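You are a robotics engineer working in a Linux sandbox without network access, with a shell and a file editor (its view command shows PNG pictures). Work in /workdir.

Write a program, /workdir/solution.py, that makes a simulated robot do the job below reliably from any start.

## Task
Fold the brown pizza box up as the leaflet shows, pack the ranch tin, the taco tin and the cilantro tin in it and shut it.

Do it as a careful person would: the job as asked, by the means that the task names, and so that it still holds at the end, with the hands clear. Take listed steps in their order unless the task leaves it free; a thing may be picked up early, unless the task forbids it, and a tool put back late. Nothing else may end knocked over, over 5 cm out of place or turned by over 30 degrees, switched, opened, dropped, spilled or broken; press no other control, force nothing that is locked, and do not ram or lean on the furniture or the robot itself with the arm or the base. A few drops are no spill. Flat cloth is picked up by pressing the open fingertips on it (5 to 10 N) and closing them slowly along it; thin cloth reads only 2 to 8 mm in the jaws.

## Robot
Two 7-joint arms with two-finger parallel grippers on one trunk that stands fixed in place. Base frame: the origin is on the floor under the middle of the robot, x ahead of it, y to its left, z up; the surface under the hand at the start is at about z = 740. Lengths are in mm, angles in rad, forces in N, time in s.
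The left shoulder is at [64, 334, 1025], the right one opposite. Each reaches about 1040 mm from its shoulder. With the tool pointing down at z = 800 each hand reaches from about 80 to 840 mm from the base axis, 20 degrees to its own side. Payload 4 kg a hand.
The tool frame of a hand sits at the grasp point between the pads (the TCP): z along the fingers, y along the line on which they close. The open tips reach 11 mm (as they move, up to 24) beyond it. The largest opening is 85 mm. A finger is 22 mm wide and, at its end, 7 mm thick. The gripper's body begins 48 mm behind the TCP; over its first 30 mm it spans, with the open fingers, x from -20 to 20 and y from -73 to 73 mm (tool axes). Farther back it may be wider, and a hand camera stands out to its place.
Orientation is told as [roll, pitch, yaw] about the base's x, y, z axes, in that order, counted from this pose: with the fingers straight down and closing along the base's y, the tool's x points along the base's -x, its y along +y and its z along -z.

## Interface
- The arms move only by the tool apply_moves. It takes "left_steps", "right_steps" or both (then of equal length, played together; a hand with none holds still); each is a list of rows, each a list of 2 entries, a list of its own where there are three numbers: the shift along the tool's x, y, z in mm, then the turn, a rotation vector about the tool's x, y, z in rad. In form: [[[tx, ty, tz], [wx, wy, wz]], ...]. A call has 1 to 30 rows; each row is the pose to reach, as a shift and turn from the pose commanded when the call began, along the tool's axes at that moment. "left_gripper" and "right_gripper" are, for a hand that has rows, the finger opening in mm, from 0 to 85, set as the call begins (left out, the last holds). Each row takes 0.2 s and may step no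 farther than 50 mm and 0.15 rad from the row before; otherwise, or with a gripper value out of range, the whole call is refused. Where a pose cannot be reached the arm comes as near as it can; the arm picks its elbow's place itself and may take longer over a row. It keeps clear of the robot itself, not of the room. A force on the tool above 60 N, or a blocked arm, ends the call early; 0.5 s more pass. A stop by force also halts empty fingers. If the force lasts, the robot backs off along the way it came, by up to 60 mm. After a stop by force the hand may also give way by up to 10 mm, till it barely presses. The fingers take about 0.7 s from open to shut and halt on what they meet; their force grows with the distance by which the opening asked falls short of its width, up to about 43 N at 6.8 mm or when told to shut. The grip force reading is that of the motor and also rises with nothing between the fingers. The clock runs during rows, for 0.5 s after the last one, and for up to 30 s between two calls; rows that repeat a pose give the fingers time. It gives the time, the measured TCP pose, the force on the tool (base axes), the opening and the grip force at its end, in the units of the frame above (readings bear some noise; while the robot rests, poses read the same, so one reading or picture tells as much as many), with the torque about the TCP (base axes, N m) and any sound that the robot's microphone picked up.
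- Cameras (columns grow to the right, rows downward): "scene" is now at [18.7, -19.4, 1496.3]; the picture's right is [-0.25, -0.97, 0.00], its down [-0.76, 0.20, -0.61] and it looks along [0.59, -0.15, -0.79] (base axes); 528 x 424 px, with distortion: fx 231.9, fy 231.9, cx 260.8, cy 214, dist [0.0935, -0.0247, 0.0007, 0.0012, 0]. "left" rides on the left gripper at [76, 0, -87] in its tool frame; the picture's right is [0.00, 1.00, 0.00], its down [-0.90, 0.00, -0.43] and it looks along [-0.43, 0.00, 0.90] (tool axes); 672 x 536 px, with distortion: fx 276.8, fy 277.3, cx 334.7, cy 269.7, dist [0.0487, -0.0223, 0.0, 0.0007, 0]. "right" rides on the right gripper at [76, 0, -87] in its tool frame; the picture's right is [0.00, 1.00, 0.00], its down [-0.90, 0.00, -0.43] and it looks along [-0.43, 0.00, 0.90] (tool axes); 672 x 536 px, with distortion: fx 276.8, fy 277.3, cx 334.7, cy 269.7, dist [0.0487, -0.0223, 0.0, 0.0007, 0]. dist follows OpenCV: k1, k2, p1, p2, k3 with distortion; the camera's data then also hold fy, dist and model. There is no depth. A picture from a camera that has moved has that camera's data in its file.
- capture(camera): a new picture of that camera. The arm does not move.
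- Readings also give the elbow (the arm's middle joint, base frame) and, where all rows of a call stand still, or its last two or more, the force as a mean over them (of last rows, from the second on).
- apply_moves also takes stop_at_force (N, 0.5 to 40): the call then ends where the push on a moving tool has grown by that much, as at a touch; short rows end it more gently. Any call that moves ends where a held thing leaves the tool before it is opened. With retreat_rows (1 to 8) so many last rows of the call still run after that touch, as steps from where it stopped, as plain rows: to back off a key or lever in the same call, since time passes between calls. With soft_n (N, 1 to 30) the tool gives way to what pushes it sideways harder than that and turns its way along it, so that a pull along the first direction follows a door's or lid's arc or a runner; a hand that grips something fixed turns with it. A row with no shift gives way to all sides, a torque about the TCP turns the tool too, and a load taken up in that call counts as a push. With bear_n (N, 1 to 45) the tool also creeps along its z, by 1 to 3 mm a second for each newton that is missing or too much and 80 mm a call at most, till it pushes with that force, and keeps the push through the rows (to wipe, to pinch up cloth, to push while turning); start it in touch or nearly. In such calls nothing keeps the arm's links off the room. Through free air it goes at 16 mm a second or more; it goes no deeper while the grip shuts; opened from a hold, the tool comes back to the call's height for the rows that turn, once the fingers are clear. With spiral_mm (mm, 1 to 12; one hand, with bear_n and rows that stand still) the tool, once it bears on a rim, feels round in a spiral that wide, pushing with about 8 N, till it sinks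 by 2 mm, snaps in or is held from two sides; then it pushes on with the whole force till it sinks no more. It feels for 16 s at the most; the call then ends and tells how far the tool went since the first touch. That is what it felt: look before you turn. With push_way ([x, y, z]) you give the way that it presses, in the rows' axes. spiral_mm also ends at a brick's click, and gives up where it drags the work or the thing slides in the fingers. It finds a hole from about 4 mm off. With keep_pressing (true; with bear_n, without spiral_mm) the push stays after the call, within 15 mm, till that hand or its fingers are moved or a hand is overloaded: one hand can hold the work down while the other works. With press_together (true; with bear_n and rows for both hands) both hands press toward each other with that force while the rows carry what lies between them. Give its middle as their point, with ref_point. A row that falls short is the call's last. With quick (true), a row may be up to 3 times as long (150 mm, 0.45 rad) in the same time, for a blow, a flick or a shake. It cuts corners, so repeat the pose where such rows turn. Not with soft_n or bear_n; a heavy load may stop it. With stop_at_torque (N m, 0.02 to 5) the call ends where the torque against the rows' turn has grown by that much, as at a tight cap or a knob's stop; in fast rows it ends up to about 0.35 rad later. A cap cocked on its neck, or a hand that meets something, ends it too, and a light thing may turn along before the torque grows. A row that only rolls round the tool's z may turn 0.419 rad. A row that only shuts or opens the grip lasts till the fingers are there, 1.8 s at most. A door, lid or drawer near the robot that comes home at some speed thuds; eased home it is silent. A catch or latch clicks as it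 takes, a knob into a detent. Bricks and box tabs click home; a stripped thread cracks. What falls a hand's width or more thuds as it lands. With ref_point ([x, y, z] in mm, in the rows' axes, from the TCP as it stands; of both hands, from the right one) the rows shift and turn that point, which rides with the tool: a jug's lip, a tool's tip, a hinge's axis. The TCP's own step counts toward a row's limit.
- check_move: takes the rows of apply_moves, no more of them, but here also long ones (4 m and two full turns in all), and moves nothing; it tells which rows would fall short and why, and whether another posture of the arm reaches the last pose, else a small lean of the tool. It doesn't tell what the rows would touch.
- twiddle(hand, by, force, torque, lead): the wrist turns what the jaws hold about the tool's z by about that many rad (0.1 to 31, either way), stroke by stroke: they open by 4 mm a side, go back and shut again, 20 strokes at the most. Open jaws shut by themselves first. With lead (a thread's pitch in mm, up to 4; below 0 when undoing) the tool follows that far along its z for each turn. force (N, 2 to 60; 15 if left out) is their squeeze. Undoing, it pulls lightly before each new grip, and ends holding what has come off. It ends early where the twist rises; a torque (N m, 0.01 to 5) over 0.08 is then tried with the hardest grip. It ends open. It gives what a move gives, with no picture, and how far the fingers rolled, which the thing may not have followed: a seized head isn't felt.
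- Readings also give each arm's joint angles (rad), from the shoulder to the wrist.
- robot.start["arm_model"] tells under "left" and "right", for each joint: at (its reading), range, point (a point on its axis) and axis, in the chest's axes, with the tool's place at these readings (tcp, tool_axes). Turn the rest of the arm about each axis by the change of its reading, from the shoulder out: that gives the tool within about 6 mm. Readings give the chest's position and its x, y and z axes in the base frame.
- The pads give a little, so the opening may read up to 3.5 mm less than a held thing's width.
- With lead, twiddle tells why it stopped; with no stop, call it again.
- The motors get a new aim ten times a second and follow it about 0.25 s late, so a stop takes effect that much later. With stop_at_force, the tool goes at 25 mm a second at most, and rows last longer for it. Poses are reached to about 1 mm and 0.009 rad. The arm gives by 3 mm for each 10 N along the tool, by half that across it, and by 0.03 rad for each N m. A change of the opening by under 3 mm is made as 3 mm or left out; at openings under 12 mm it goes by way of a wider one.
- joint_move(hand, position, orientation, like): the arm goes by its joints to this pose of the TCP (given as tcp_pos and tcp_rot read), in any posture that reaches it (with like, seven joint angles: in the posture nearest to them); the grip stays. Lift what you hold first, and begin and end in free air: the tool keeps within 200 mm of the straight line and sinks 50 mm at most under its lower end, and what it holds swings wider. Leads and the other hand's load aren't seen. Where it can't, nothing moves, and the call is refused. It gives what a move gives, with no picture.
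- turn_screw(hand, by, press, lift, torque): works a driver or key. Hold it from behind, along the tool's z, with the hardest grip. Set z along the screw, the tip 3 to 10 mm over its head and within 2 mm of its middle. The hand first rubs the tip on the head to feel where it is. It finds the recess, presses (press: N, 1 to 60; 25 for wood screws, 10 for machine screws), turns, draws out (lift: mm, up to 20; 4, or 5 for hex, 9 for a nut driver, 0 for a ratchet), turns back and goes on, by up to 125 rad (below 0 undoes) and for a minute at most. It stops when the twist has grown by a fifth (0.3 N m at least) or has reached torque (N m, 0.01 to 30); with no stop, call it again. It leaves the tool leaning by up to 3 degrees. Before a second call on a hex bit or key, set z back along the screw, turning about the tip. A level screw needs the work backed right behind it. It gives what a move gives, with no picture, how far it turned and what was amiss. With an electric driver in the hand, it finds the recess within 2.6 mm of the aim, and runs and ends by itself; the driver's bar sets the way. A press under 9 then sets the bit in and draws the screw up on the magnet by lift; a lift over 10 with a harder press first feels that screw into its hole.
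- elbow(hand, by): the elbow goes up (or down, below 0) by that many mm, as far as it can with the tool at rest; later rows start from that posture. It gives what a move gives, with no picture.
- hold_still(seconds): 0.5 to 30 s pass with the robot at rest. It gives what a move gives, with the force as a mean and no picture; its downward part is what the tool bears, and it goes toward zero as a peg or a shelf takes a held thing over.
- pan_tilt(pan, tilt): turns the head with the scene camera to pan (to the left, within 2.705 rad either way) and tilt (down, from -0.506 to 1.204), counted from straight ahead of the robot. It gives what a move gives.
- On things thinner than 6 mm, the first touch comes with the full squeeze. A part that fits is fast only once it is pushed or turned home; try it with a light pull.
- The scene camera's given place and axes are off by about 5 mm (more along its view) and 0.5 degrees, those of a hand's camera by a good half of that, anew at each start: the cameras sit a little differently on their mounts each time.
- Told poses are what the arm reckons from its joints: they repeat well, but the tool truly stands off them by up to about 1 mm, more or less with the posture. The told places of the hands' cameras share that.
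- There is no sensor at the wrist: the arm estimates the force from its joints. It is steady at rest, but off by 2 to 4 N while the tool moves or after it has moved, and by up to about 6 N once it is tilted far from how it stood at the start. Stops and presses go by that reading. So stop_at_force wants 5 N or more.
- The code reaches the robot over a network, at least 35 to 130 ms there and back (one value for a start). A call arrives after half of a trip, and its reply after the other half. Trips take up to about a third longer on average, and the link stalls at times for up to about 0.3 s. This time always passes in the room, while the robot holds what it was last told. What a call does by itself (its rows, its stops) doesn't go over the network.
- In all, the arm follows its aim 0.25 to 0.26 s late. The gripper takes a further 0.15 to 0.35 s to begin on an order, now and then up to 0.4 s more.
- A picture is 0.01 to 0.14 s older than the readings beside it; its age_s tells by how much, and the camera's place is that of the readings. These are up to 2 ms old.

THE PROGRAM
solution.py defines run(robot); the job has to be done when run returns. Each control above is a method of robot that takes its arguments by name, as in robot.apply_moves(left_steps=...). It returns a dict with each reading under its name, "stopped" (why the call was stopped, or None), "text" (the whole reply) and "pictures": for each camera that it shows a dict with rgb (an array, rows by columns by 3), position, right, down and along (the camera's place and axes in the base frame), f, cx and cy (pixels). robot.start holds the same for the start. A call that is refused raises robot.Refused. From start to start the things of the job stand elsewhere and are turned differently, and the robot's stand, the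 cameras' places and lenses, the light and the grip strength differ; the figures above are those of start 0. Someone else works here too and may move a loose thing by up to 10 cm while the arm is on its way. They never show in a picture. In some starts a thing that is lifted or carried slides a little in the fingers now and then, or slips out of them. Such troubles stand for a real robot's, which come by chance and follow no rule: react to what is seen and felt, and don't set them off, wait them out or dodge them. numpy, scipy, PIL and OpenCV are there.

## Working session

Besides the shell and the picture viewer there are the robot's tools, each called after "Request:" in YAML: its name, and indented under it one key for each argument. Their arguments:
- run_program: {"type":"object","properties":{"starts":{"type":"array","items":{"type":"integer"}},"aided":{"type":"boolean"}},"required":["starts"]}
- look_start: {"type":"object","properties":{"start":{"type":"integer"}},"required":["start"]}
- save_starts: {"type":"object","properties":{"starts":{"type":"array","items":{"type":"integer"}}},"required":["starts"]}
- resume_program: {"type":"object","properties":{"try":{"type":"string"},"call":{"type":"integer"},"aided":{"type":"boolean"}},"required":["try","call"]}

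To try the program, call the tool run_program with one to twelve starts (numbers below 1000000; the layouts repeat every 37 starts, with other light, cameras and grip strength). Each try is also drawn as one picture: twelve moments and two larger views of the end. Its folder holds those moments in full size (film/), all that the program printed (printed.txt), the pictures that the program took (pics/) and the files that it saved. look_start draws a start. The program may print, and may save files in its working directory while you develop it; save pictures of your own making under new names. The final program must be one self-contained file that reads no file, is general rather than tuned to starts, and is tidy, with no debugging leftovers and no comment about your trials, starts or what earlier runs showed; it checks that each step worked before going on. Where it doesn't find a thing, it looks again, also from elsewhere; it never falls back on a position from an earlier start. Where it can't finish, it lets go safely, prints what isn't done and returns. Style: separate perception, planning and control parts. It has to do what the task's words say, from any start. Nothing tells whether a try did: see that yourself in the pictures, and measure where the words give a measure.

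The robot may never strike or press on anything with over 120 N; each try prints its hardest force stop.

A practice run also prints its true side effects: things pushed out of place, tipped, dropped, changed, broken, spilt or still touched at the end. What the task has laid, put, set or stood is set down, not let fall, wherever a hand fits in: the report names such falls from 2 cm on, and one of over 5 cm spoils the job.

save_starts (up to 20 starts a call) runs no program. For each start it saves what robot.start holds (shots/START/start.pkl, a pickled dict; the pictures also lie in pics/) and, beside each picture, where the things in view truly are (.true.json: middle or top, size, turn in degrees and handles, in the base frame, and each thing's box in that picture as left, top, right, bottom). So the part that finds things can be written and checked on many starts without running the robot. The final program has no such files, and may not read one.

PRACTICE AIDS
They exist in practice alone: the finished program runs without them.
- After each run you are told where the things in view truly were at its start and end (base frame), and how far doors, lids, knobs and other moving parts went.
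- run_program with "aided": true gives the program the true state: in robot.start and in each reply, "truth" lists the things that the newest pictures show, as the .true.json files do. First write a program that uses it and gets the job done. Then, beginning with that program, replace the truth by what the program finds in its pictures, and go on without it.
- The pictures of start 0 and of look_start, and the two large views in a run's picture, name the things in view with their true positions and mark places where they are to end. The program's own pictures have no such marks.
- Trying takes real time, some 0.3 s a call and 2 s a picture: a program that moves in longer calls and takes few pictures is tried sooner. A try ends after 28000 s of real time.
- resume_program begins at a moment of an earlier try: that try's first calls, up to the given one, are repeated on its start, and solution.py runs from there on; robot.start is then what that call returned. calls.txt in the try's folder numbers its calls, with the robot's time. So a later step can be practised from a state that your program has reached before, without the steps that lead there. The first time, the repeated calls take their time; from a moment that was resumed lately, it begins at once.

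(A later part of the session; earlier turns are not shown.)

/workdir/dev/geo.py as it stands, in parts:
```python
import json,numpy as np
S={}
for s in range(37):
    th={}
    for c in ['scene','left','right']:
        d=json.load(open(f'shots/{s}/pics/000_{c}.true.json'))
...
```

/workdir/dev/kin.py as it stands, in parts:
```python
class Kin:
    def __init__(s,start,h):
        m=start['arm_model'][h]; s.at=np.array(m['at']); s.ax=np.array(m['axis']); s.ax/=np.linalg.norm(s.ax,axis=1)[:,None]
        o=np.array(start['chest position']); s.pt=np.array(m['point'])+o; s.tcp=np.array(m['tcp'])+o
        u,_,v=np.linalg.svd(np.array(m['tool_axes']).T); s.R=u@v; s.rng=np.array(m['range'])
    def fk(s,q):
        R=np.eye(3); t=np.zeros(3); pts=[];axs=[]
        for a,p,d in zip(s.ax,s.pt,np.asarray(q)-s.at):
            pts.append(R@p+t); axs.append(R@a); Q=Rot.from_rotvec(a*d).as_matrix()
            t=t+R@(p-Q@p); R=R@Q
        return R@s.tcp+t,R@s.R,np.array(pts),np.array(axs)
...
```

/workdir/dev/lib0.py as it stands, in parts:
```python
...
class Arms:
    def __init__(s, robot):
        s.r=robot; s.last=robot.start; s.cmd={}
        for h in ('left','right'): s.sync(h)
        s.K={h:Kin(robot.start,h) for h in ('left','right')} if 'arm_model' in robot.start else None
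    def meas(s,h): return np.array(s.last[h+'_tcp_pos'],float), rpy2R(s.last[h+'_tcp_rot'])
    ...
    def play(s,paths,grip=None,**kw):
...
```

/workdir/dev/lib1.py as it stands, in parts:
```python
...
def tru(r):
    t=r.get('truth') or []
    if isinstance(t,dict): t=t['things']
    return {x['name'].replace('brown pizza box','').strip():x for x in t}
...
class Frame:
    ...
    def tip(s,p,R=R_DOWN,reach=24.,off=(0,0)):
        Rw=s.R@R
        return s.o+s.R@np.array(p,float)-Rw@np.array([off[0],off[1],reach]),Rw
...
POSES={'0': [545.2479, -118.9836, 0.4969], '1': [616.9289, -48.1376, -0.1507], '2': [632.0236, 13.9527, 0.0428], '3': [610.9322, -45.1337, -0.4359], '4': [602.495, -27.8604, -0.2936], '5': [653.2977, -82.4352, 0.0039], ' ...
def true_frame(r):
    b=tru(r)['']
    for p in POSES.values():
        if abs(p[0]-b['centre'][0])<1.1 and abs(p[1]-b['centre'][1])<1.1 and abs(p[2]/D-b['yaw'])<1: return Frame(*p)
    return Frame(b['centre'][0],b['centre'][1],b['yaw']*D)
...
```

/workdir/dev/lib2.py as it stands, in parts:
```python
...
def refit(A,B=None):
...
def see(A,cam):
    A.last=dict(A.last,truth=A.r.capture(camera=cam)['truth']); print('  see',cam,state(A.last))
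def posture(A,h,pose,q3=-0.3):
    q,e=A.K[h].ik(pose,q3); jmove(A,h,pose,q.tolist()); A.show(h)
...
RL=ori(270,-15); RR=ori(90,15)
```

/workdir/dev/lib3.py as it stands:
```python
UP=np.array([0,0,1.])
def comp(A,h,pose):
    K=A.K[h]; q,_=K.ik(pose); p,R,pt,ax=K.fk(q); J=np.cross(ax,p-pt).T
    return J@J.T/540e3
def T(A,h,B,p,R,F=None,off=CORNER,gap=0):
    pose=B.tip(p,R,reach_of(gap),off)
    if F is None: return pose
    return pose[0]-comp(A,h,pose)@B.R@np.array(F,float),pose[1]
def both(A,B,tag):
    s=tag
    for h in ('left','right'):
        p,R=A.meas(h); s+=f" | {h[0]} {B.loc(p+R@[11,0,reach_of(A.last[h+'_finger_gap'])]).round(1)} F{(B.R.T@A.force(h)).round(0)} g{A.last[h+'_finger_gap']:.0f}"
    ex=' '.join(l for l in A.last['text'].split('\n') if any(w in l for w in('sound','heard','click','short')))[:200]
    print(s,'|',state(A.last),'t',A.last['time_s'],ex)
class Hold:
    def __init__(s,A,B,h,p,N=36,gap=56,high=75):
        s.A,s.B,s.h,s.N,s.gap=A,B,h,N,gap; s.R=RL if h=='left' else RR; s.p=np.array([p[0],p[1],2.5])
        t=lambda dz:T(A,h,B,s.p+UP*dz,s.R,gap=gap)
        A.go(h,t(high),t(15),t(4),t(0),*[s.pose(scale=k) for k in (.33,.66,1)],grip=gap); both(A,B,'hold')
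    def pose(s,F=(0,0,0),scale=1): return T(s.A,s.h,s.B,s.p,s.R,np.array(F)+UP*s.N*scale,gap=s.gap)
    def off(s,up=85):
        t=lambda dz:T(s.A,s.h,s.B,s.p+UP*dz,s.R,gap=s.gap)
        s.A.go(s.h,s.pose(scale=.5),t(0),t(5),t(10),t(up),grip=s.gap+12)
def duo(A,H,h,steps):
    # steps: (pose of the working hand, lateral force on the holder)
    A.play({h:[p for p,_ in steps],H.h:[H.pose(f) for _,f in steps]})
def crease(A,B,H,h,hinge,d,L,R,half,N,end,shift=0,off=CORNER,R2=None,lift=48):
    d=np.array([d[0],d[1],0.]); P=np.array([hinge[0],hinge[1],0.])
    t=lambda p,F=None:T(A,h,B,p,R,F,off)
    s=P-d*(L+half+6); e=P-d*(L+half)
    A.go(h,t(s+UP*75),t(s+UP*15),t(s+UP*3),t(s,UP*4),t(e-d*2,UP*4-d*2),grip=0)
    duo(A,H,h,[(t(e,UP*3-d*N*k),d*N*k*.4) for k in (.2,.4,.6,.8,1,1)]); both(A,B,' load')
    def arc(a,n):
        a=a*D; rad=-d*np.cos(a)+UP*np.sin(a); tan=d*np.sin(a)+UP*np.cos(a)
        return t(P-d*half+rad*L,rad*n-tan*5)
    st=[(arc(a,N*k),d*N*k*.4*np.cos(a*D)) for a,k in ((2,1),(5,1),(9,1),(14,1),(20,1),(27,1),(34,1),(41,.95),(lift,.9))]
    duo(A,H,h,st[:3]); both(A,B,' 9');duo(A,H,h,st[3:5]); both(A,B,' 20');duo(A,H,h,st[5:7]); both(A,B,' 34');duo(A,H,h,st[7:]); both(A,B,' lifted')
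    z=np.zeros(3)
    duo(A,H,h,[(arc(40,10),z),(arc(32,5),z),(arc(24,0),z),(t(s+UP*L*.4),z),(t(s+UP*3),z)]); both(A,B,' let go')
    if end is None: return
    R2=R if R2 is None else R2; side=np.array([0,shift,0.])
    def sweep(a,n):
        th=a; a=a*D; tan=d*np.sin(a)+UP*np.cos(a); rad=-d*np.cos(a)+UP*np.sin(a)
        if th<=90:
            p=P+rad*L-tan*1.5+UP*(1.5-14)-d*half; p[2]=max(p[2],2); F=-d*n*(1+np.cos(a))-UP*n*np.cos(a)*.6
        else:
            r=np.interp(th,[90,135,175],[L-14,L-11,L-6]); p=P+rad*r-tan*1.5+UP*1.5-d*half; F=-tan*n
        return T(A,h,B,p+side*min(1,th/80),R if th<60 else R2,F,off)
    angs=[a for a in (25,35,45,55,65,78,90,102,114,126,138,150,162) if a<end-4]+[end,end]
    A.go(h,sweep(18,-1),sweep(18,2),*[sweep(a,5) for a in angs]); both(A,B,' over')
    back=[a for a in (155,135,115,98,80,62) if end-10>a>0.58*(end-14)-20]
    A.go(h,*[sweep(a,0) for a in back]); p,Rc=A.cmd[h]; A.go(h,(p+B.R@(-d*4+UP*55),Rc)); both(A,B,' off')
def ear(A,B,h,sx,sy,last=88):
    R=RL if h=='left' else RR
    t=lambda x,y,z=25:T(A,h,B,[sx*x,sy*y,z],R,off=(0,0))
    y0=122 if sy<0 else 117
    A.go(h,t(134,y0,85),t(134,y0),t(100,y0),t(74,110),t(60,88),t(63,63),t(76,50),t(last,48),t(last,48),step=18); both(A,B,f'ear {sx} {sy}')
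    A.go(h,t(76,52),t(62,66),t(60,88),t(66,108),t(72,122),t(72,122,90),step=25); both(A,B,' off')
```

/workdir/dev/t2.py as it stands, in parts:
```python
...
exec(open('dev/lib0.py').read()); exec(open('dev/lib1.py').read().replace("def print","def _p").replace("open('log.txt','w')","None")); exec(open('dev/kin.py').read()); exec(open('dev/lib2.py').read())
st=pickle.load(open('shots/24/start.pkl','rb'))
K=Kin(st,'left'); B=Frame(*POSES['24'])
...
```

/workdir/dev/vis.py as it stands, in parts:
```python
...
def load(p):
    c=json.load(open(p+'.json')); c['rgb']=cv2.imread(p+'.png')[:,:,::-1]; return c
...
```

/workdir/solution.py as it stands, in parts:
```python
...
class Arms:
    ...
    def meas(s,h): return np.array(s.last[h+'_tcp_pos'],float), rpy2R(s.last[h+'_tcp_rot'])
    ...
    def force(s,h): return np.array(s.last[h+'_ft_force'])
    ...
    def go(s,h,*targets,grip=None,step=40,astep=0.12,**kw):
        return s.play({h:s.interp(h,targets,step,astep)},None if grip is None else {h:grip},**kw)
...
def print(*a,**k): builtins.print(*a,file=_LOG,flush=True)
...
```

Request:
run_program:
  starts: [24]
  aided: true

```text
start 24: the program ran to its end; ended at 55 s after 26 calls; force stops 0; side effects: kit box is still touched; picture: runs/014_start24/film.png
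truly, at the start (base frame, mm): brown pizza box middle [517.0, 32.0, 741.0], turned -2.0 degrees; ranch tin middle [513.0, -328.0, 758.0], turned -118.0 degrees; brown pizza box inside top [517.0, 33.0, 743.0], turned -2.0 degrees; taco tin middle [602.0, -349.0, 758.0], turned -111.0 degrees; cilantro tin middle [678.0, -400.0, 758.0], turned -104.0 degrees; brown pizza box left side middle [401.0, 36.0, 741.0], turned to 0.0 degrees (shut 90.0, open 0.0); brown pizza box left front ear middle [397.0, -76.0, 741.0], turned to -0.0 degrees (shut 90.0, open 0.0); brown pizza box left back ear middle [405.0, 147.0, 741.0], turned to 0.0 degrees (shut 90.0, open 0.0); brown pizza box front wall middle [513.0, -80.0, 741.0], turned to -0.0 degrees (shut 90.0, open 0.0); brown pizza box wall top middle [512.0, -107.0, 741.0], turned to -0.0 degrees (shut 90.0, open 0.0); brown pizza box inner wall middle [511.0, -135.0, 741.0], turned to 0.0 degrees (shut 90.0, open 0.0); brown pizza box back wall middle [521.0, 143.0, 741.0], turned to -0.0 degrees (shut 90.0, open 0.0); seasoning board middle [599.0, -357.0, 744.0], turned -113.0 degrees; brown pizza box right side middle [633.0, 27.0, 741.0], turned to 0.0 degrees (shut 90.0, open 0.0); brown pizza box left lid wing middle [419.0, 256.0, 741.0], turned to 0.0 degrees (shut 90.0, open 0.0); brown pizza box right front ear middle [629.0, -85.0, 741.0], turned to -0.0 degrees (shut 90.0, open 0.0)
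truly, at the end (base frame, mm): brown pizza box middle [511.0, 36.0, 741.0], turned -2.0 degrees; ranch tin middle [513.0, -328.0, 758.0], turned -118.0 degrees; brown pizza box inside top [511.0, 38.0, 743.0], turned -2.0 degrees; taco tin middle [602.0, -349.0, 758.0], turned -111.0 degrees; cilantro tin middle [678.0, -400.0, 758.0], turned -104.0 degrees; brown pizza box back wall middle [515.0, 147.0, 742.0], turned to 0.3 degrees (shut 90.0, open 0.0); brown pizza box left side middle [414.0, 40.0, 766.0], turned to 77.6 degrees (shut 90.0, open 0.0); brown pizza box right side middle [626.0, 32.0, 748.0], turned to 16.6 degrees (shut 90.0, open 0.0); brown pizza box left back ear middle [419.0, 150.0, 765.0], turned to -0.0 degrees (shut 90.0, open 0.0); brown pizza box right front ear middle [622.0, -81.0, 748.0], turned to 0.0 degrees (shut 90.0, open 0.0); brown pizza box right back ear middle [630.0, 142.0, 748.0], turned to 0.1 degrees (shut 90.0, open 0.0); brown pizza box front wall middle [507.0, -75.0, 742.0], turned to 0.5 degrees (shut 90.0, open 0.0); brown pizza box wall top middle [506.0, -103.0, 742.0], turned to -0.0 degrees (shut 90.0, open 0.0); brown pizza box left front ear middle [410.0, -73.0, 765.0], turned to -0.0 degrees (shut 90.0, open 0.0); pizza box leaflet middle [830.0, 46.0, 873.0], turned -93.0 degrees; brown pizza box lid middle [519.0, 253.0, 742.0], turned to -0.3 degrees (shut 90.0, open 0.0)
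truly, parts that move: brown pizza box left side turns from 90 (shut) to 0 (open) degrees: 0 at the start, 0 to 132.5 on the way, 77.6 at the end; brown pizza box left front ear turns from 90 (shut) to 0 (open) degrees: -0 at the start, -0 to -0 on the way, -0 at the end; brown pizza box left back ear turns from 90 (shut) to 0 (open) degrees: 0 at the start, 0 to 0.1 on the way, -0 at the end; brown pizza box front wall turns from 90 (shut) to 0 (open) degrees: -0 at the start, -0 to 0.5 on the way, 0.5 at the end; brown pizza box wall top turns from 90 (shut) to 0 (open) degrees: -0 at the start, -0 to -0 on the way, -0 at the end; brown pizza box inner wall turns from 90 (shut) to 0 (open) degrees: 0 at the start, 0 to 0 on the way, -0 at the end; brown pizza box back wall turns from 90 (shut) to 0 (open) degrees: -0 at the start, -0 to 0.3 on the way, 0.3 at the end; brown pizza box right side turns from 90 (shut) to 0 (open) degrees: 0 at the start, 0 to 40.5 on the way, 16.6 at the end
```

```bash
cd /workdir && ./L
```

```text
/workdir/runs/014_start24
 left t 12.8 p [519.5  94.7 880.6] err [0. 0. 0.] F [ 0.9 -0.6  0.9] gap 85.3 q [ 0.13  0.63 -0.3   1.61 -0.09  0.84 -1.84]
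 right t 18.6 p [412.4 -71.2 892.7] err [0. 0. 0.] F [ 0.9  1.6 -0.6] gap 85.3 q [ 0.23  0.44 -0.32  1.92 -0.15  0.67 -2.01]
hold | l [-3.5 35.   1.4] F[ 7. -9. 31.] g63 | r [-100.8 -114.7  139.7] F[ 1.  2. -1.] g85 | box 517,32,741 y-2 t0  t 21.1 
  see right box 517,32,741 y-2 t0 
 load | l [-5.1 35.6  0.6] F[12. -7. 32.] g64 | r [-144.6    8.1    0.4] F[-17.   2.  -0.] g0 | box 517,32,741 y-2 t0 Ls=1 t 25.2 
 9 | l [-5.1 35.7  0.6] F[12. -6. 32.] g64 | r [-143.     8.1   10.7] F[-20.   0.  -1.] g0 | box 517,32,741 y-2 t0 Ls=14 t 26.4 
 20 | l [-5.  35.8  0.6] F[12. -6. 32.] g64 | r [-139.2    8.2   19.4] F[-16.   0.   1.] g0 | box 517,32,741 y-2 t0 Ls=25 t 27.4 
 34 | l [-5.  35.9  0.6] F[11. -6. 33.] g64 | r [-132.7    8.4   30.1] F[-13.   2.   5.] g0 | box 517,32,741 y-2 t0 Ls=40 t 28.3 
 lifted | l [-4.9 35.8  0.7] F[10. -6. 32.] g64 | r [-124.7    8.3   38.5] F[-9.  3.  4.] g0 | box 517,32,741 y-2 t0 Ls=53 t 29.2 
 let go | l [-4.4 36.3  1. ] F[ 4. -8. 31.] g62 | r [-152.7   10.1    3.2] F[ 2.  1. -2.] g0 | box 517,32,741 y-2 t0 Ls=24 t 30.8 
 over | l [-3.7 36.7  1.3] F[ 6. -5. 33.] g60 | r [-71.5 -31.1  29.4] F[-4.  3.  0.] g0 | box 517,32,741 y-2 t0 Ls=132 t 34.7 
 off | l [-3.8 36.7  1.3] F[ 6. -5. 33.] g60 | r [-127.   -21.1   86.1] F[ 2. -1. -1.] g0 | box 517,32,741 y-2 t0 Ls=132 t 37.1 
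  see right box 517,32,741 y-2 t0 Ls=132
 load | l [-3.  37.2  1.3] F[-1. -6. 32.] g60 | r [145.    9.9  -0.5] F[16. -5.  7.] g0 | box 517,33,741 y-2 t0 Ls=78 t 43.6 
 9 | l [-4.7 40.4  1.2] F[-2. -2. 32.] g62 | r [141.2  13.8   4.3] F[12. -1. -3.] g0 | box 514,36,741 y-2 t0 Ls=78 Rs=6 t 44.8 
 20 | l [-5.  40.4  1.1] F[-1. -2. 31.] g62 | r [139.6  13.7  10.8] F[15.  1. -3.] g0 | box 514,36,741 y-2 t0 Ls=78 Rs=14 t 45.7 
 34 | l [-5.8 40.6  1.1] F[-3. -2. 32.] g62 | r [133.8  13.5  20.2] F[17.  2.  0.] g0 | box 512,36,741 y-2 t0 Ls=78 Rs=26 t 46.7 
 lifted | l [-6.2 40.3  0.7] F[-1. -4. 32.] g63 | r [126.8  13.2  30.7] F[16.  3.  4.] g0 | box 512,36,741 y-2 t0 Ls=78 Rs=40 t 48.1 
 let go | l [-7.2 40.3  0.7] F[ 1. -1. 33.] g64 | r [155.1   9.7   4.3] F[ 1.  1. -2.] g0 | box 512,36,741 y-2 t0 Ls=78 Rs=16 t 49.8 
 over | l [-7.4 40.2  0.4] F[ 1. -3. 32.] g64 | r [ 67.  -30.2  26.2] F[ 3.  0. -1.] g0 | box 511,36,741 y-2 t0 Ls=78 Rs=17 t 53.2 
 off | l [-7.3 40.2  0.4] F[ 1. -3. 32.] g64 | r [127.2 -21.4  86.9] F[ 0.  1. -0.] g0 | box 511,36,741 y-2 t0 Ls=78 Rs=17 t 55.5 
```

```bash
cd /workdir && python3 - <<'EOF'
s=open('dev/lib3.py').read()
s=s.replace("""    ex=' '.join""","""    import json
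    with open('raw.txt','a') as f:
        for h in ('left','right'): f.write(json.dumps([tag,h,A.last[h+'_joint angles'],(A.meas(h)[0]-A.cmd[h][0]).tolist(),A.force(h).tolist(),A.last[h+'_wrist_torque']])+'\\n')
    ex=' '.join""")
s=s.replace("gap=56,high","gap=42,high").replace("s.p=np.array([p[0],p[1],2.5])","s.p=np.array([p[0],p[1],2.5]); s.fix=np.zeros(3)")
s=s.replace("""grip=gap); both(A,B,'hold')
""","""grip=gap); both(A,B,'hold')
        s.fix+=.8*(UP*N-B.R.T@A.force(h)); A.go(h,s.pose(),s.pose()); both(A,B,'hold'); s.at=A.meas(h)[0]
    def drift(s): return (s.B.R.T@(s.A.meas(s.h)[0]-s.at))*[1,1,0]
""")
s=s.replace("np.array(F)+UP*s.N*scale","np.array(F)+(UP*s.N+s.fix)*scale")
s=s.replace("""    duo(A,H,h,st[:3]); both(A,B,' 9');duo(A,H,h,st[3:5]); both(A,B,' 20');duo(A,H,h,st[5:7]); both(A,B,' 34');duo(A,H,h,st[7:]); both(A,B,' lifted')""",
"""    duo(A,H,h,st[:5]); both(A,B,' 20');duo(A,H,h,st[5:]); both(A,B,' lifted')""")
s=s.replace("    R2=R if R2 is None","    P=P+H.drift(); print('drift',H.drift().round(1))\n    R2=R if R2 is None")
s=s.replace("UP*(1.5-14)-d*half; p[2]=max(p[2],2); F=-d*n*(1+np.cos(a))-UP*n*np.cos(a)*.6","UP*(1.5-17)-d*half; p[2]=max(p[2],1.5); F=-d*n*(1+np.cos(a))-UP*n*np.cos(a)*.3")
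s=s.replace("[L-14,L-11,L-6]","[L-16,L-11,L-6]")
s=s.replace("A.go(h,sweep(18,-1),sweep(18,2),*[sweep(a,5) for a in angs]); both(A,B,' over')","A.go(h,sweep(16,0),sweep(17,2.5),sweep(18,5),*[sweep(a,5) for a in angs]); both(A,B,' over')")
open('dev/lib3.py','w').write(s)
EOF
sed -n '/^def run/,$p' solution.py > /tmp/r.py; ./mk < /tmp/r.py
```

```text
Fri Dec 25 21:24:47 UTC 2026
```

Request:
run_program:
  starts: [24]
  aided: true

```text
start 24: the program ran to its end; ended at 55 s after 23 calls; force stops 0; side effects: kit box is still touched; picture: runs/015_start24/film.png
truly, at the start (base frame, mm): brown pizza box middle [517.0, 32.0, 741.0], turned -2.0 degrees; ranch tin middle [513.0, -328.0, 758.0], turned -118.0 degrees; brown pizza box inside top [517.0, 33.0, 743.0], turned -2.0 degrees; taco tin middle [602.0, -349.0, 758.0], turned -111.0 degrees; cilantro tin middle [678.0, -400.0, 758.0], turned -104.0 degrees; brown pizza box left side middle [401.0, 36.0, 741.0], turned to 0.0 degrees (shut 90.0, open 0.0); brown pizza box left front ear middle [397.0, -76.0, 741.0], turned to -0.0 degrees (shut 90.0, open 0.0); brown pizza box left back ear middle [405.0, 147.0, 741.0], turned to 0.0 degrees (shut 90.0, open 0.0); brown pizza box front wall middle [513.0, -80.0, 741.0], turned to -0.0 degrees (shut 90.0, open 0.0); brown pizza box wall top middle [512.0, -107.0, 741.0], turned to -0.0 degrees (shut 90.0, open 0.0); brown pizza box inner wall middle [511.0, -135.0, 741.0], turned to 0.0 degrees (shut 90.0, open 0.0); brown pizza box back wall middle [521.0, 143.0, 741.0], turned to -0.0 degrees (shut 90.0, open 0.0); seasoning board middle [599.0, -357.0, 744.0], turned -113.0 degrees; brown pizza box right side middle [633.0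, 27.0, 741.0], turned to 0.0 degrees (shut 90.0, open 0.0); brown pizza box left lid wing middle [419.0, 256.0, 741.0], turned to 0.0 degrees (shut 90.0, open 0.0); brown pizza box right front ear middle [629.0, -85.0, 741.0], turned to -0.0 degrees (shut 90.0, open 0.0)
truly, at the end (base frame, mm): brown pizza box middle [508.0, 32.0, 741.0], turned -3.0 degrees; ranch tin middle [513.0, -328.0, 758.0], turned -118.0 degrees; brown pizza box inside top [508.0, 34.0, 743.0], turned -3.0 degrees; taco tin middle [602.0, -349.0, 758.0], turned -111.0 degrees; cilantro tin middle [678.0, -400.0, 758.0], turned -104.0 degrees; brown pizza box back wall middle [515.0, 144.0, 741.0], turned to 0.2 degrees (shut 90.0, open 0.0); brown pizza box left side middle [407.0, 39.0, 764.0], turned to 65.8 degrees (shut 90.0, open 0.0); brown pizza box right side middle [624.0, 26.0, 743.0], turned to 2.5 degrees (shut 90.0, open 0.0); brown pizza box left back ear middle [413.0, 149.0, 764.0], turned to -0.1 degrees (shut 90.0, open 0.0); brown pizza box right back ear middle [631.0, 136.0, 743.0], turned to 0.1 degrees (shut 90.0, open 0.0); brown pizza box front wall middle [502.0, -79.0, 742.0], turned to 0.9 degrees (shut 90.0, open 0.0); brown pizza box right front ear middle [617.0, -87.0, 743.0], turned to -0.0 degrees (shut 90.0, open 0.0); brown pizza box wall top middle [500.0, -106.0, 742.0], turned to -0.0 degrees (shut 90.0, open 0.0); brown pizza box left front ear middle [400.0, -74.0, 764.0], turned to -0.0 degrees (shut 90.0, open 0.0); pizza box leaflet middle [830.0, 46.0, 873.0], turned -93.0 degrees; brown pizza box lid middle [521.0, 249.0, 742.0], turned to -0.2 degrees (shut 90.0, open 0.0)
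truly, parts that move: brown pizza box left side turns from 90 (shut) to 0 (open) degrees: 0 at the start, 0 to 131.7 on the way, 65.8 at the end; brown pizza box left front ear turns from 90 (shut) to 0 (open) degrees: -0 at the start, -0 to -0 on the way, -0 at the end; brown pizza box left back ear turns from 90 (shut) to 0 (open) degrees: 0 at the start, -0.1 to 0.1 on the way, -0.1 at the end; brown pizza box front wall turns from 90 (shut) to 0 (open) degrees: -0 at the start, -0 to 0.9 on the way, 0.9 at the end; brown pizza box wall top turns from 90 (shut) to 0 (open) degrees: -0 at the start, -0 to -0 on the way, -0 at the end; brown pizza box inner wall turns from 90 (shut) to 0 (open) degrees: 0 at the start, 0 to 0 on the way, -0 at the end; brown pizza box back wall turns from 90 (shut) to 0 (open) degrees: -0 at the start, -0 to 0.3 on the way, 0.2 at the end; brown pizza box right side turns from 90 (shut) to 0 (open) degrees: 0 at the start, 0 to 12.8 on the way, 2.5 at the end
```

```bash
cd /workdir && ./L
```

```text
/workdir/runs/015_start24
 left t 12.8 p [519.4  94.2 880.4] err [0. 0. 0.] F [ 0.5 -0.7  0.8] gap 85.3 q [ 0.13  0.63 -0.3   1.62 -0.09  0.83 -1.84]
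 right t 18.6 p [413.3 -71.3 892.9] err [0. 0. 0.] F [ 0.9  1.3 -0.9] gap 85.3 q [ 0.24  0.44 -0.32  1.92 -0.15  0.67 -2.01]
hold | l [-3.6 35.2  1.4] F[ 7. -8. 33.] g48 | r [-100.  -113.8  140.2] F[ 1.  1. -1.] g85 | box 517,32,741 y-2 t0  t 21.0 
hold | l [-3.5 35.3  1.4] F[ 4. -3. 32.] g47 | r [ -99.9 -113.7  140.3] F[ 1.  1. -1.] g85 | box 517,32,741 y-2 t0  t 21.9 
  see right box 517,32,741 y-2 t0 
 load | l [-4.6 35.2  1.1] F[10. -2. 35.] g49 | r [-144.5    8.5    0.6] F[-16.   0.   1.] g0 | box 517,32,741 y-2 t0 Ls=1 t 26.6 
 20 | l [-4.5 35.2  1.1] F[10. -2. 35.] g49 | r [-139.3    8.4   19.1] F[-15.   0.   2.] g0 | box 517,32,741 y-2 t0 Ls=24 t 28.2 
 lifted | l [-4.2 35.3  1.3] F[ 6. -2. 33.] g48 | r [-125.6    8.3   37.5] F[-8.  4.  3.] g0 | box 517,32,741 y-2 t0 Ls=52 t 29.5 
 let go | l [-3.6 35.3  1.4] F[ 4. -3. 34.] g47 | r [-154.7   10.1    3.2] F[1. 1. 0.] g0 | box 517,32,741 y-2 t0 Ls=23 t 31.1 
drift [-0.1 -0.   0. ]
 over | l [-3.3 35.2  1.3] F[ 5. -3. 34.] g46 | r [-72.6 -31.2  29. ] F[-3.  1.  1.] g0 | box 517,32,741 y-2 t0 Ls=132 t 34.6 
 off | l [-3.3 35.2  1.3] F[ 4. -3. 34.] g46 | r [-126.8  -20.2   82.8] F[ 2.  0. -1.] g0 | box 517,32,741 y-2 t0 Ls=66 t 37.8 
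  see right box 517,32,741 y-2 t0 Ls=66
 load | l [-1.9 35.7  1.6] F[-1. -3. 33.] g46 | r [145.3  10.   -0.5] F[17. -5. 11.] g0 | box 517,32,741 y-2 t0 Ls=66 t 44.5 
 20 | l [-3.4 36.9  1.5] F[-3. -2. 33.] g46 | r [141.3  12.2   9.9] F[18. -1. -2.] g0 | box 516,33,741 y-2 t0 Ls=66 Rs=13 t 46.0 
 lifted | l [-5.5 37.5  1.6] F[-2.  1. 36.] g47 | r [113.6  14.2  21.2] F[ 2.  0. -2.] g0 | box 512,34,741 y-2 t0 Ls=66 Rs=2 t 47.4 
 let go | l [-6.6 37.6  1.3] F[ 2. -1. 36.] g47 | r [153.9  10.1   2.7] F[ 1.  1. -2.] g0 | box 512,34,741 y-2 t0 Ls=66 Rs=2 t 48.9 
drift [-2.8  2.2 -0. ]
 over | l [-8.4 35.8  0.8] F[ 0. -3. 37.] g48 | r [ 63.5 -27.3  24.8] F[ 3.  0. -2.] g0 | box 508,32,741 y-3 t0 Ls=66 Rs=2 fw=1 t 52.5 
 off | l [-8.4 35.8  0.8] F[ 0. -2. 37.] g48 | r [123.4 -18.9  81.6] F[-1.  1. -2.] g0 | box 508,32,741 y-3 t0 Ls=66 Rs=2 fw=1 t 54.8 
```

```bash
cd /workdir && cat runs/015_start24/calls.txt | cut -c1-150 | head -30; cat > dev/t3.py <<'EOF'
import pickle,numpy as np,json,sys,glob
exec(open('dev/lib0.py').read()); exec(open('dev/kin.py').read())
np.set_printoptions(suppress=True,linewidth=150)
from scipy.optimize import nnls
rows=[]
for d in sys.argv[1:]:
    st=pickle.load(open(f"shots/{int(d.split('start')[1])%37}/start.pkl",'rb')); K={h:Kin(st,h) for h in('left','right')}
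    last={}
    for l in open(d+'/raw.txt'):
        tag,h,q,e,F,M=json.loads(l)
        if np.linalg.norm(F)<7 or (h in last and np.linalg.norm(np.array(F)-last[h])<2): continue
        last[h]=np.array(F)
        p,R,pt,ax=K[h].fk(q); J=np.cross(ax,p-pt).T
        tau=J.T@F+ax@np.array(M)*1000
        rows.append((tag,h,J*tau,np.array(e),np.array(F),J))
M=np.vstack([r[2] for r in rows]); E=np.concatenate([r[3] for r in rows])
for G in ([[0,1,2,3,4,5,6]],[[0,1,2,3],[4,5,6]],[[0],[1],[2],[3],[4,5,6]]):
    X=np.stack([M[:,g].sum(1) for g in G],1); c,res=nnls(X,E); print(G,(1e-3/np.maximum(c,1e-9)).round(),res/np.sqrt(len(E)))
for r,p in zip(rows,(X@c).reshape(-1,3)): print(r[0],r[1],r[4].round(),r[3].round(1),p.round(1))
EOF
python3 dev/t3.py runs/015_start24
```

```text
1 12.8 s joint_move
2 18.6 s joint_move
3 21.0 s apply_moves
4 21.9 s apply_moves
5 22.0 s capture
6 24.3 s apply_moves
7 26.6 s apply_moves
8 28.2 s apply_moves
9 29.5 s apply_moves
10 31.1 s apply_moves
11 34.6 s apply_moves
12 36.1 s apply_moves
13 37.8 s apply_moves
14 40.5 s apply_moves
15 40.6 s capture
16 42.7 s apply_moves
17 44.5 s apply_moves
18 46.0 s apply_moves
19 47.4 s apply_moves
20 48.9 s apply_moves
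21 52.5 s apply_moves
22 53.8 s apply_moves
23 54.8 s apply_moves
[[0, 1, 2, 3, 4, 5, 6]] [720.] 3.3834406496639704
[[0, 1, 2, 3], [4, 5, 6]] [    682. 1000000.] 3.1638625981745205
[[0], [1], [2], [3], [4, 5, 6]] [    880.     483.     750. 1000000.     288.] 1.5796352608182815
hold left [ 7. -8. 33.] [11.4 -9.8 21.8] [11.3 -9.6 21.3]
hold left [ 4. -3. 32.] [ 9.5 -6.1 21.5] [10.3 -7.  19.6]
 load left [10. -2. 35.] [15.3 -5.  23.7] [15.6 -5.4 22.8]
 load right [-16.   1.   1.] [-14.2   1.   -3. ] [-12.3   2.3  -3.1]
 lifted left [ 6. -3. 33.] [13.  -5.3 22.9] [12.6 -6.3 20.8]
 lifted right [-8.  5.  3.] [-6.4  2.9  1.3] [-6.3  3.8  0.4]
 let go left [ 4. -4. 34.] [ 9.4 -6.1 21.5] [10.9 -7.3 20.6]
 load left [-1. -3. 33.] [ 4.1 -6.9 18.9] [ 6.6 -7.9 18.2]
 load right [16. -5. 11.] [15.8 -7.8 11.7] [16.4 -7.6 15.5]
 20 left [-3. -2. 33.] [ 3.4 -5.6 18.9] [ 5.5 -7.3 17.4]
 20 right [18. -1. -2.] [14.4 -6.5  3.3] [12.5 -7.7  4. ]
 lifted left [-2.  1. 36.] [ 3.7 -4.6 19.9] [ 7.1 -5.8 18.4]
 let go left [ 2. -1. 36.] [ 6.8 -3.8 21.4] [ 9.6 -6.  19.9]
 over left [-0. -3. 37.] [ 5.  -5.5 20.8] [ 8.  -7.9 19.9]
```

```bash
cd /workdir && python3 - <<'EOF'
s=open('dev/lib3.py').read()
s=s.replace("return J@J.T/540e3","return J/np.array([880,500,750,1500,290,290,290])@J.T/1e3")
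s=s.replace("""    duo(A,H,h,st[:5]); both(A,B,' 20');duo(A,H,h,st[5:]); both(A,B,' lifted')""",
"""    if DETAIL:
        for x in st: duo(A,H,h,[x]); both(A,B,' row')
    else: duo(A,H,h,st); both(A,B,' lifted')""")
s=s.replace("UP=np.array","DETAIL=0\nUP=np.array")
open('dev/lib3.py','w').write(s)
s=open('dev/lib0.py').read()
s=s.replace("s.K={h:Kin(robot.start,h) for h in ('left','right')} if 'arm_model' in robot.start else None","s.K={h:Kin(robot.start if 'arm_model' in robot.start else MODEL,h) for h in ('left','right')}")
import pickle
st=pickle.load(open('shots/24/start.pkl','rb'))
s+="MODEL="+repr({'arm_model':st['arm_model'],'chest position':st['chest position']})+"\n"
open('dev/lib0.py','w').write(s)
EOF
./mk <<'EOF'
def run(robot):
    global DETAIL; DETAIL=1
    A=Arms(robot)
    print([k for k in robot.start])
    B=Frame(*POSES['24'])
    A.go('left',(A.cmd['left'][0]+UP*5,A.cmd['left'][1]),grip=60)
    H=Hold(A,B,'left',(0,35),N=40,high=10)
    see(A,'right')
    crease(A,B,H,'right',(91.4,10),(-1,0),49.6,RR,7,18,136,-40)
EOF
```

```text
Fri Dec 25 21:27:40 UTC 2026
```

Request:
resume_program:
  try: "runs/015_start24"
  call: 14
  aided: true

```text
start 24: the program ran to its end; ended at 65 s after 19 calls; force stops 2, the hardest at 61 N; side effects: kit box is still touched; picture: runs/016_start24/film.png
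truly, at the start (base frame, mm): brown pizza box middle [517.0, 32.0, 741.0], turned -2.0 degrees; ranch tin middle [513.0, -328.0, 758.0], turned -118.0 degrees; brown pizza box inside top [517.0, 33.0, 743.0], turned -2.0 degrees; taco tin middle [602.0, -349.0, 758.0], turned -111.0 degrees; cilantro tin middle [678.0, -400.0, 758.0], turned -104.0 degrees; brown pizza box left side middle [401.0, 36.0, 741.0], turned to 0.0 degrees (shut 90.0, open 0.0); brown pizza box left front ear middle [397.0, -76.0, 741.0], turned to -0.0 degrees (shut 90.0, open 0.0); brown pizza box left back ear middle [405.0, 147.0, 741.0], turned to 0.0 degrees (shut 90.0, open 0.0); brown pizza box front wall middle [513.0, -80.0, 741.0], turned to -0.0 degrees (shut 90.0, open 0.0); brown pizza box wall top middle [512.0, -107.0, 741.0], turned to -0.0 degrees (shut 90.0, open 0.0); brown pizza box inner wall middle [511.0, -135.0, 741.0], turned to 0.0 degrees (shut 90.0, open 0.0); brown pizza box back wall middle [521.0, 143.0, 741.0], turned to -0.0 degrees (shut 90.0, open 0.0); seasoning board middle [599.0, -357.0, 744.0], turned -113.0 degrees; brown pizza box right side middle [633.0, 27.0, 741.0], turned to 0.0 degrees (shut 90.0, open 0.0); brown pizza box left lid wing middle [419.0, 256.0, 741.0], turned to 0.0 degrees (shut 90.0, open 0.0); brown pizza box right front ear middle [629.0, -85.0, 741.0], turned to -0.0 degrees (shut 90.0, open 0.0)
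truly, at the end (base frame, mm): brown pizza box middle [500.0, 49.0, 741.0], turned -4.0 degrees; ranch tin middle [513.0, -328.0, 758.0], turned -118.0 degrees; brown pizza box inside top [500.0, 51.0, 743.0], turned -4.0 degrees; taco tin middle [602.0, -349.0, 758.0], turned -111.0 degrees; cilantro tin middle [678.0, -400.0, 758.0], turned -104.0 degrees; brown pizza box back wall middle [507.0, 160.0, 741.0], turned to 0.1 degrees (shut 90.0, open 0.0); brown pizza box left side middle [399.0, 56.0, 764.0], turned to 65.3 degrees (shut 90.0, open 0.0); brown pizza box right side middle [616.0, 42.0, 742.0], turned to 1.1 degrees (shut 90.0, open 0.0); brown pizza box left back ear middle [406.0, 166.0, 764.0], turned to -0.1 degrees (shut 90.0, open 0.0); brown pizza box front wall middle [493.0, -62.0, 742.0], turned to 0.2 degrees (shut 90.0, open 0.0); brown pizza box right front ear middle [609.0, -70.0, 742.0], turned to 0.4 degrees (shut 90.0, open 0.0); brown pizza box right back ear middle [623.0, 153.0, 742.0], turned to 0.7 degrees (shut 90.0, open 0.0); brown pizza box wall top middle [492.0, -90.0, 742.0], turned to -0.1 degrees (shut 90.0, open 0.0); brown pizza box left front ear middle [392.0, -56.0, 764.0], turned to -0.0 degrees (shut 90.0, open 0.0); brown pizza box lid middle [514.0, 266.0, 742.0], turned to -0.1 degrees (shut 90.0, open 0.0); brown pizza box inner wall middle [490.0, -117.0, 742.0], turned to -0.1 degrees (shut 90.0, open 0.0)
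truly, parts that move: brown pizza box left side turns from 90 (shut) to 0 (open) degrees: 0 at the start, 0 to 131.7 on the way, 65.3 at the end; brown pizza box left front ear turns from 90 (shut) to 0 (open) degrees: -0 at the start, -0 to -0 on the way, -0 at the end; brown pizza box left back ear turns from 90 (shut) to 0 (open) degrees: 0 at the start, -0.1 to 0.1 on the way, -0.1 at the end; brown pizza box front wall turns from 90 (shut) to 0 (open) degrees: -0 at the start, -0 to 0.7 on the way, 0.2 at the end; brown pizza box wall top turns from 90 (shut) to 0 (open) degrees: -0 at the start, -0.1 to -0 on the way, -0.1 at the end; brown pizza box inner wall turns from 90 (shut) to 0 (open) degrees: 0 at the start, -0.1 to 0 on the way, -0.1 at the end; brown pizza box back wall turns from 90 (shut) to 0 (open) degrees: -0 at the start, -0 to 0.2 on the way, 0.1 at the end; brown pizza box right side turns from 90 (shut) to 0 (open) degrees: 0 at the start, 0 to 1.1 on the way, 1.1 at the end
```

```bash
cd /workdir && ./L
```

```text
/workdir/runs/016_start24
['stopped', 'text', 'time_s', 'left_tcp_pos', 'left_tcp_rot', 'left_ft_force', 'left_wrist_torque', 'left_finger_gap', 'left_grasp_force', 'left_joint angles', 'left_elbow', 'right_tcp_pos', 'right_tcp_rot', 'right_ft_force', 'right_wrist_torque', 'right_finger_gap', 'right_grasp_force', 'right_joint angles', 'right_elbow', "right joints allow a turn about the tool's z of", 'chest position', 'chest axes', 'head pan, tilt', 'truth', 'pictures', 'arm_model']
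STOP stopped in row 4 (left hand): the held thing left the tool; the commanded pose is now the measured one
hold | l [-3.4 37.4  2.8] F[-1.  1.  5.] g42 | r [ 150.1 -100.7   96.3] F[ 0.  1. -1.] g0 | box 517,33,741 y-2 t0 Ls=66 t 43.1 
STOP stopped in row 3 (left hand): the force on the tool passed its limit at 61 N (the readings are from after the stop); the commanded pose is now the mea
hold | l [-5.7 38.1  2.2] F[-0.  2.  6.] g44 | r [ 150.2 -100.7   96.4] F[-0.  1. -2.] g0 | box 517,33,741 y-2 t0 Ls=66 t 44.7 
  see right box 517,33,741 y-2 t0 Ls=66
STOP stopped in row 6 (left hand): the force on the tool passed its limit at 60 N (the readings are from after the stop); the commanded pose is now the mea
 load | l [-1.8 38.6 -3.9] F[ 2. -1.  6.] g48 | r [143.6  10.6  -0.5] F[ 1.  1. -1.] g0 | box 512,37,741 y-3 t0 Ls=66 Rbe=1 fw=1 t 49.5 
 row | l [-16.7  50.  -18.8] F[ 2. -3. 10.] g88 | r [135.2  16.7  -0.3] F[ 1.  3. -1.] g0 | box 503,49,741 y-3 t0 Ls=65 Rbe=1 t 50.7 
 row | l [-16.7  50.  -18.8] F[ 2. -3. 10.] g88 | r [135.1  16.5   0.3] F[ 2.  2. -2.] g0 | box 503,49,741 y-3 t0 Ls=65 Rbe=1 t 51.5 
 row | l [-16.7  50.  -18.8] F[ 2. -3. 10.] g88 | r [134.2  16.7   2.9] F[ 2.  2. -3.] g0 | box 503,49,741 y-3 t0 Ls=65 Rbe=1 t 52.2 
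 row | l [-16.7  50.  -18.7] F[ 2. -3. 10.] g88 | r [132.7  15.7   5.6] F[ 3.  2. -3.] g0 | box 503,49,741 y-3 t0 Ls=65 Rbe=1 t 52.9 
 row | l [-16.6  50.  -18.7] F[ 2. -3. 10.] g88 | r [130.7  15.3   8.5] F[ 2.  2. -2.] g0 | box 503,49,741 y-3 t0 Ls=65 Rbe=1 t 53.7 
 row | l [-16.6  50.1 -18.7] F[ 2. -3. 10.] g88 | r [127.5  14.2  12.1] F[ 1.  2. -2.] g0 | box 503,49,741 y-3 t0 Ls=65 Rbe=1 t 54.4 
 row | l [-16.8  50.1 -18.5] F[ 3. -3. 10.] g88 | r [123.9  13.8  15.1] F[0. 1. 0.] g0 | box 503,49,741 y-3 t0 Ls=65 Rbe=1 t 55.2 
 row | l [-16.8  50.2 -18.5] F[ 3. -3. 11.] g88 | r [120.7  12.5  19.5] F[ 0. -0.  0.] g0 | box 503,49,741 y-3 t0 Ls=65 Rbe=1 t 55.9 
 row | l [-16.9  50.2 -18.4] F[ 4. -3. 11.] g88 | r [117.9  12.5  23.3] F[0. 0. 0.] g0 | box 503,49,741 y-3 t0 Ls=65 Rbe=1 t 56.6 
 let go | l [-17.2  50.3 -18.3] F[ 7. -2. 13.] g88 | r [154.7   9.8   3.2] F[ 1.  2. -0.] g0 | box 503,49,741 y-3 t0 Ls=65 Rbe=1 t 58.4 
drift [-10.5   8.6  -0. ]
 over | l [-19.4  50.4 -18.3] F[ 1. -1. 15.] g88 | r [ 57.5 -21.5  25.8] F[ 2.  0. -1.] g0 | box 500,49,741 y-4 t0 Ls=65 Rs=1 Rbe=1 t 61.9 
 off | l [-19.5  50.4 -18.3] F[ 2. -1. 15.] g88 | r [115.8 -12.7  83.3] F[ 1. -0. -1.] g0 | box 500,49,741 y-4 t0 Ls=65 Rs=1 Rbe=1 t 65.2 
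```

```bash
cd /workdir && python3 - <<'EOF'
s=open('dev/lib3.py').read()
s=s.replace("gap=42,high","gap=0,high").replace(",grip=s.gap+12)",")")
s=s.replace("s.fix+=.8*(UP*N-B.R.T@A.force(h))","s.fix+=np.clip(.8*(UP*N-B.R.T@A.force(h)),-6,6)")
open('dev/lib3.py','w').write(s)
EOF
./mk <<'EOF'
def run(robot):
    global DETAIL
    A=Arms(robot)
    B=true_frame(robot.start)
    posture(A,'left',B.tip([0,60,130],RL,11))
    posture(A,'right',B.tip([100,-100,130],RR))
    A.play({h:[A.cmd[h]]*3 for h in A.cmd},{'left':0,'right':0})
    H=Hold(A,B,'left',(0,35),N=42)
    see(A,'right')
    DETAIL=1
    crease(A,B,H,'right',(91.4,10),(-1,0),49.6,RR,7,18,136,-40)
    DETAIL=0
    if tru(A.last)['right side']['now']<50: return
    A.go('right',B.tip([100,-90,100],RR),B.tip([-150,-90,100],RR))
    see(A,'right')
    B=refit(A)
    crease(A,B,H,'right',(-91.4,10),(1,0),49.6,RR,7,18,136,-40)
    if tru(A.last)['left side']['now']<50: return
    A.go('right',B.tip([-130,-100,100],RR))
    ear(A,B,'right',-1,-1)
    see(A,'right')
    ear(A,B,'right',1,-1)
    H.off()
    A.go('left',B.tip([0,130,100],RL))
    see(A,'left')
    H=Hold(A,B,'right',(0,-35),N=18)
    ear(A,B,'left',1,1)
    ear(A,B,'left',-1,1)
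    H.off()
    A.go('right',B.tip([0,-150,120],RR))
    see(A,'right')
EOF
```

```text
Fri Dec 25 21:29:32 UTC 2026
```

Request:
run_program:
  starts: [24]
  aided: true

```text
start 24: the program ran to its end; ended at 43 s after 21 calls; force stops 0; side effects: kit box is still touched; picture: runs/017_start24/film.png
truly, at the start (base frame, mm): brown pizza box middle [517.0, 32.0, 741.0], turned -2.0 degrees; ranch tin middle [513.0, -328.0, 758.0], turned -118.0 degrees; brown pizza box inside top [517.0, 33.0, 743.0], turned -2.0 degrees; taco tin middle [602.0, -349.0, 758.0], turned -111.0 degrees; cilantro tin middle [678.0, -400.0, 758.0], turned -104.0 degrees; brown pizza box left side middle [401.0, 36.0, 741.0], turned to 0.0 degrees (shut 90.0, open 0.0); brown pizza box left front ear middle [397.0, -76.0, 741.0], turned to -0.0 degrees (shut 90.0, open 0.0); brown pizza box left back ear middle [405.0, 147.0, 741.0], turned to 0.0 degrees (shut 90.0, open 0.0); brown pizza box front wall middle [513.0, -80.0, 741.0], turned to -0.0 degrees (shut 90.0, open 0.0); brown pizza box wall top middle [512.0, -107.0, 741.0], turned to -0.0 degrees (shut 90.0, open 0.0); brown pizza box inner wall middle [511.0, -135.0, 741.0], turned to 0.0 degrees (shut 90.0, open 0.0); brown pizza box back wall middle [521.0, 143.0, 741.0], turned to -0.0 degrees (shut 90.0, open 0.0); seasoning board middle [599.0, -357.0, 744.0], turned -113.0 degrees; brown pizza box right side middle [633.0, 27.0, 741.0], turned to 0.0 degrees (shut 90.0, open 0.0); brown pizza box left lid wing middle [419.0, 256.0, 741.0], turned to 0.0 degrees (shut 90.0, open 0.0); brown pizza box right front ear middle [629.0, -85.0, 741.0], turned to -0.0 degrees (shut 90.0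, open 0.0)
truly, at the end (base frame, mm): brown pizza box middle [514.0, 31.0, 741.0], turned -3.0 degrees; ranch tin middle [513.0, -328.0, 758.0], turned -118.0 degrees; brown pizza box inside top [514.0, 33.0, 743.0], turned -3.0 degrees; taco tin middle [602.0, -349.0, 758.0], turned -111.0 degrees; cilantro tin middle [678.0, -400.0, 758.0], turned -104.0 degrees; brown pizza box back wall middle [520.0, 142.0, 742.0], turned to 0.3 degrees (shut 90.0, open 0.0); brown pizza box right side middle [628.0, 25.0, 750.0], turned to 19.6 degrees (shut 90.0, open 0.0); brown pizza box left side middle [398.0, 38.0, 742.0], turned to 0.1 degrees (shut 90.0, open 0.0); brown pizza box right back ear middle [634.0, 136.0, 750.0], turned to 0.1 degrees (shut 90.0, open 0.0); brown pizza box right front ear middle [622.0, -87.0, 750.0], turned to -0.0 degrees (shut 90.0, open 0.0); brown pizza box left back ear middle [404.0, 148.0, 742.0], turned to 0.2 degrees (shut 90.0, open 0.0); brown pizza box front wall middle [508.0, -80.0, 742.0], turned to 0.3 degrees (shut 90.0, open 0.0); brown pizza box wall top middle [506.0, -108.0, 742.0], turned to -0.0 degrees (shut 90.0, open 0.0); pizza box leaflet middle [830.0, 46.0, 873.0], turned -93.0 degrees; brown pizza box left front ear middle [392.0, -75.0, 742.0], turned to -0.0 degrees (shut 90.0, open 0.0); brown pizza box lid middle [526.0, 248.0, 742.0], turned to -0.3 degrees (shut 90.0, open 0.0)
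truly, parts that move: brown pizza box left side turns from 90 (shut) to 0 (open) degrees: 0 at the start, 0 to 0.1 on the way, 0.1 at the end; brown pizza box left front ear turns from 90 (shut) to 0 (open) degrees: -0 at the start, -0 to -0 on the way, -0 at the end; brown pizza box left back ear turns from 90 (shut) to 0 (open) degrees: 0 at the start, 0 to 0.2 on the way, 0.2 at the end; brown pizza box front wall turns from 90 (shut) to 0 (open) degrees: -0 at the start, -0 to 0.3 on the way, 0.3 at the end; brown pizza box wall top turns from 90 (shut) to 0 (open) degrees: -0 at the start, -0 to -0 on the way, -0 at the end; brown pizza box inner wall turns from 90 (shut) to 0 (open) degrees: 0 at the start, 0 to 0 on the way, -0 at the end; brown pizza box back wall turns from 90 (shut) to 0 (open) degrees: -0 at the start, -0 to 0.3 on the way, 0.3 at the end; brown pizza box right side turns from 90 (shut) to 0 (open) degrees: 0 at the start, 0 to 43.2 on the way, 19.6 at the end
```

```bash
cd /workdir && ./L
```

```text
/workdir/runs/017_start24
 left t 12.8 p [519.6  94.4 880.4] err [0. 0. 0.] F [1.1 0.2 0.5] gap 85.3 q [ 0.13  0.63 -0.31  1.62 -0.09  0.83 -1.84]
 right t 18.4 p [612.9 -78.8 893.1] err [0. 0. 0.] F [ 0.7  1.5 -0.8] gap 85.3 q [ 0.14  0.79 -0.3   1.24 -0.03  1.03 -1.94]
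hold | l [-1.1 34.8  2.2] F[ 7. -7. 35.] g0 | r [  99.7 -111.1  127.1] F[ 1.  2. -1.] g0 | box 517,32,741 y-2 t0  t 23.1 
hold | l [-1.  34.9  2.1] F[ 3. -3. 38.] g0 | r [  99.5 -111.1  127.2] F[ 1.  2. -1.] g0 | box 517,32,741 y-2 t0  t 24.0 
  see right box 517,32,741 y-2 t0 
 load | l [-1.  34.9  2.1] F[-3. -3. 37.] g0 | r [145.5   9.7  -0.6] F[13. -3.  8.] g0 | box 517,32,741 y-2 t0  t 28.2 
 row | l [-1.  34.9  2.1] F[-3. -3. 38.] g0 | r [144.9   9.6   1.1] F[12. -4. -1.] g0 | box 517,32,741 y-2 t0 Rs=2 t 28.9 
 row | l [-1.2 34.9  2.1] F[-3. -3. 38.] g0 | r [144.5   9.7   3. ] F[13. -3. -2.] g0 | box 517,32,741 y-2 t0 Rs=4 t 29.7 
 row | l [-1.2 34.9  2.1] F[-3. -3. 38.] g0 | r [144.5   9.8   4.6] F[13. -3. -2.] g0 | box 517,32,741 y-2 t0 Rs=6 t 30.4 
 row | l [-1.2 35.   2.1] F[-4. -2. 38.] g0 | r [143.7   9.6   7.6] F[14. -2. -2.] g0 | box 517,32,741 y-2 t0 Rs=10 t 31.1 
 row | l [-1.3 35.   2.1] F[-3. -3. 38.] g0 | r [142.3  10.   11.8] F[16.  1. -2.] g0 | box 517,32,741 y-2 t0 Rs=15 t 31.9 
 row | l [-1.4 35.   2.1] F[-4. -2. 38.] g0 | r [139.8  10.   17. ] F[15.  0.  0.] g0 | box 517,32,741 y-2 t0 Rs=22 t 32.6 
 row | l [-1.4 35.1  2.1] F[-4. -2. 38.] g0 | r [137.1  10.   22. ] F[16.  1.  2.] g0 | box 517,32,741 y-2 t0 Rs=29 t 33.4 
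 row | l [-1.5 35.1  2.1] F[-2. -3. 37.] g0 | r [134.2  10.   27. ] F[15.  1.  3.] g0 | box 517,32,741 y-2 t0 Rs=36 t 34.1 
 row | l [-1.5 35.1  2.1] F[-2. -3. 37.] g0 | r [130.2  10.   32.2] F[14.  1.  5.] g0 | box 517,32,741 y-2 t0 Rs=43 t 34.9 
 let go | l [-1.6 35.1  2.1] F[ 2. -1. 39.] g0 | r [154.3   9.9   4.1] F[ 1.  2. -0.] g0 | box 517,32,741 y-2 t0 Rs=17 t 36.4 
drift [-0.5  0.2  0. ]
 over | l [-3.6 34.5  2. ] F[-1. -3. 38.] g0 | r [ 67.2 -29.9  25.3] F[-0.  2. -1.] g0 | box 514,31,741 y-3 t0 Rs=20 t 40.7 
 off | l [-3.6 34.5  2. ] F[-1. -3. 38.] g0 | r [126.6 -20.7  82.8] F[ 0.  1. -1.] g0 | box 514,31,741 y-3 t0 Rs=20 t 43.3 
```

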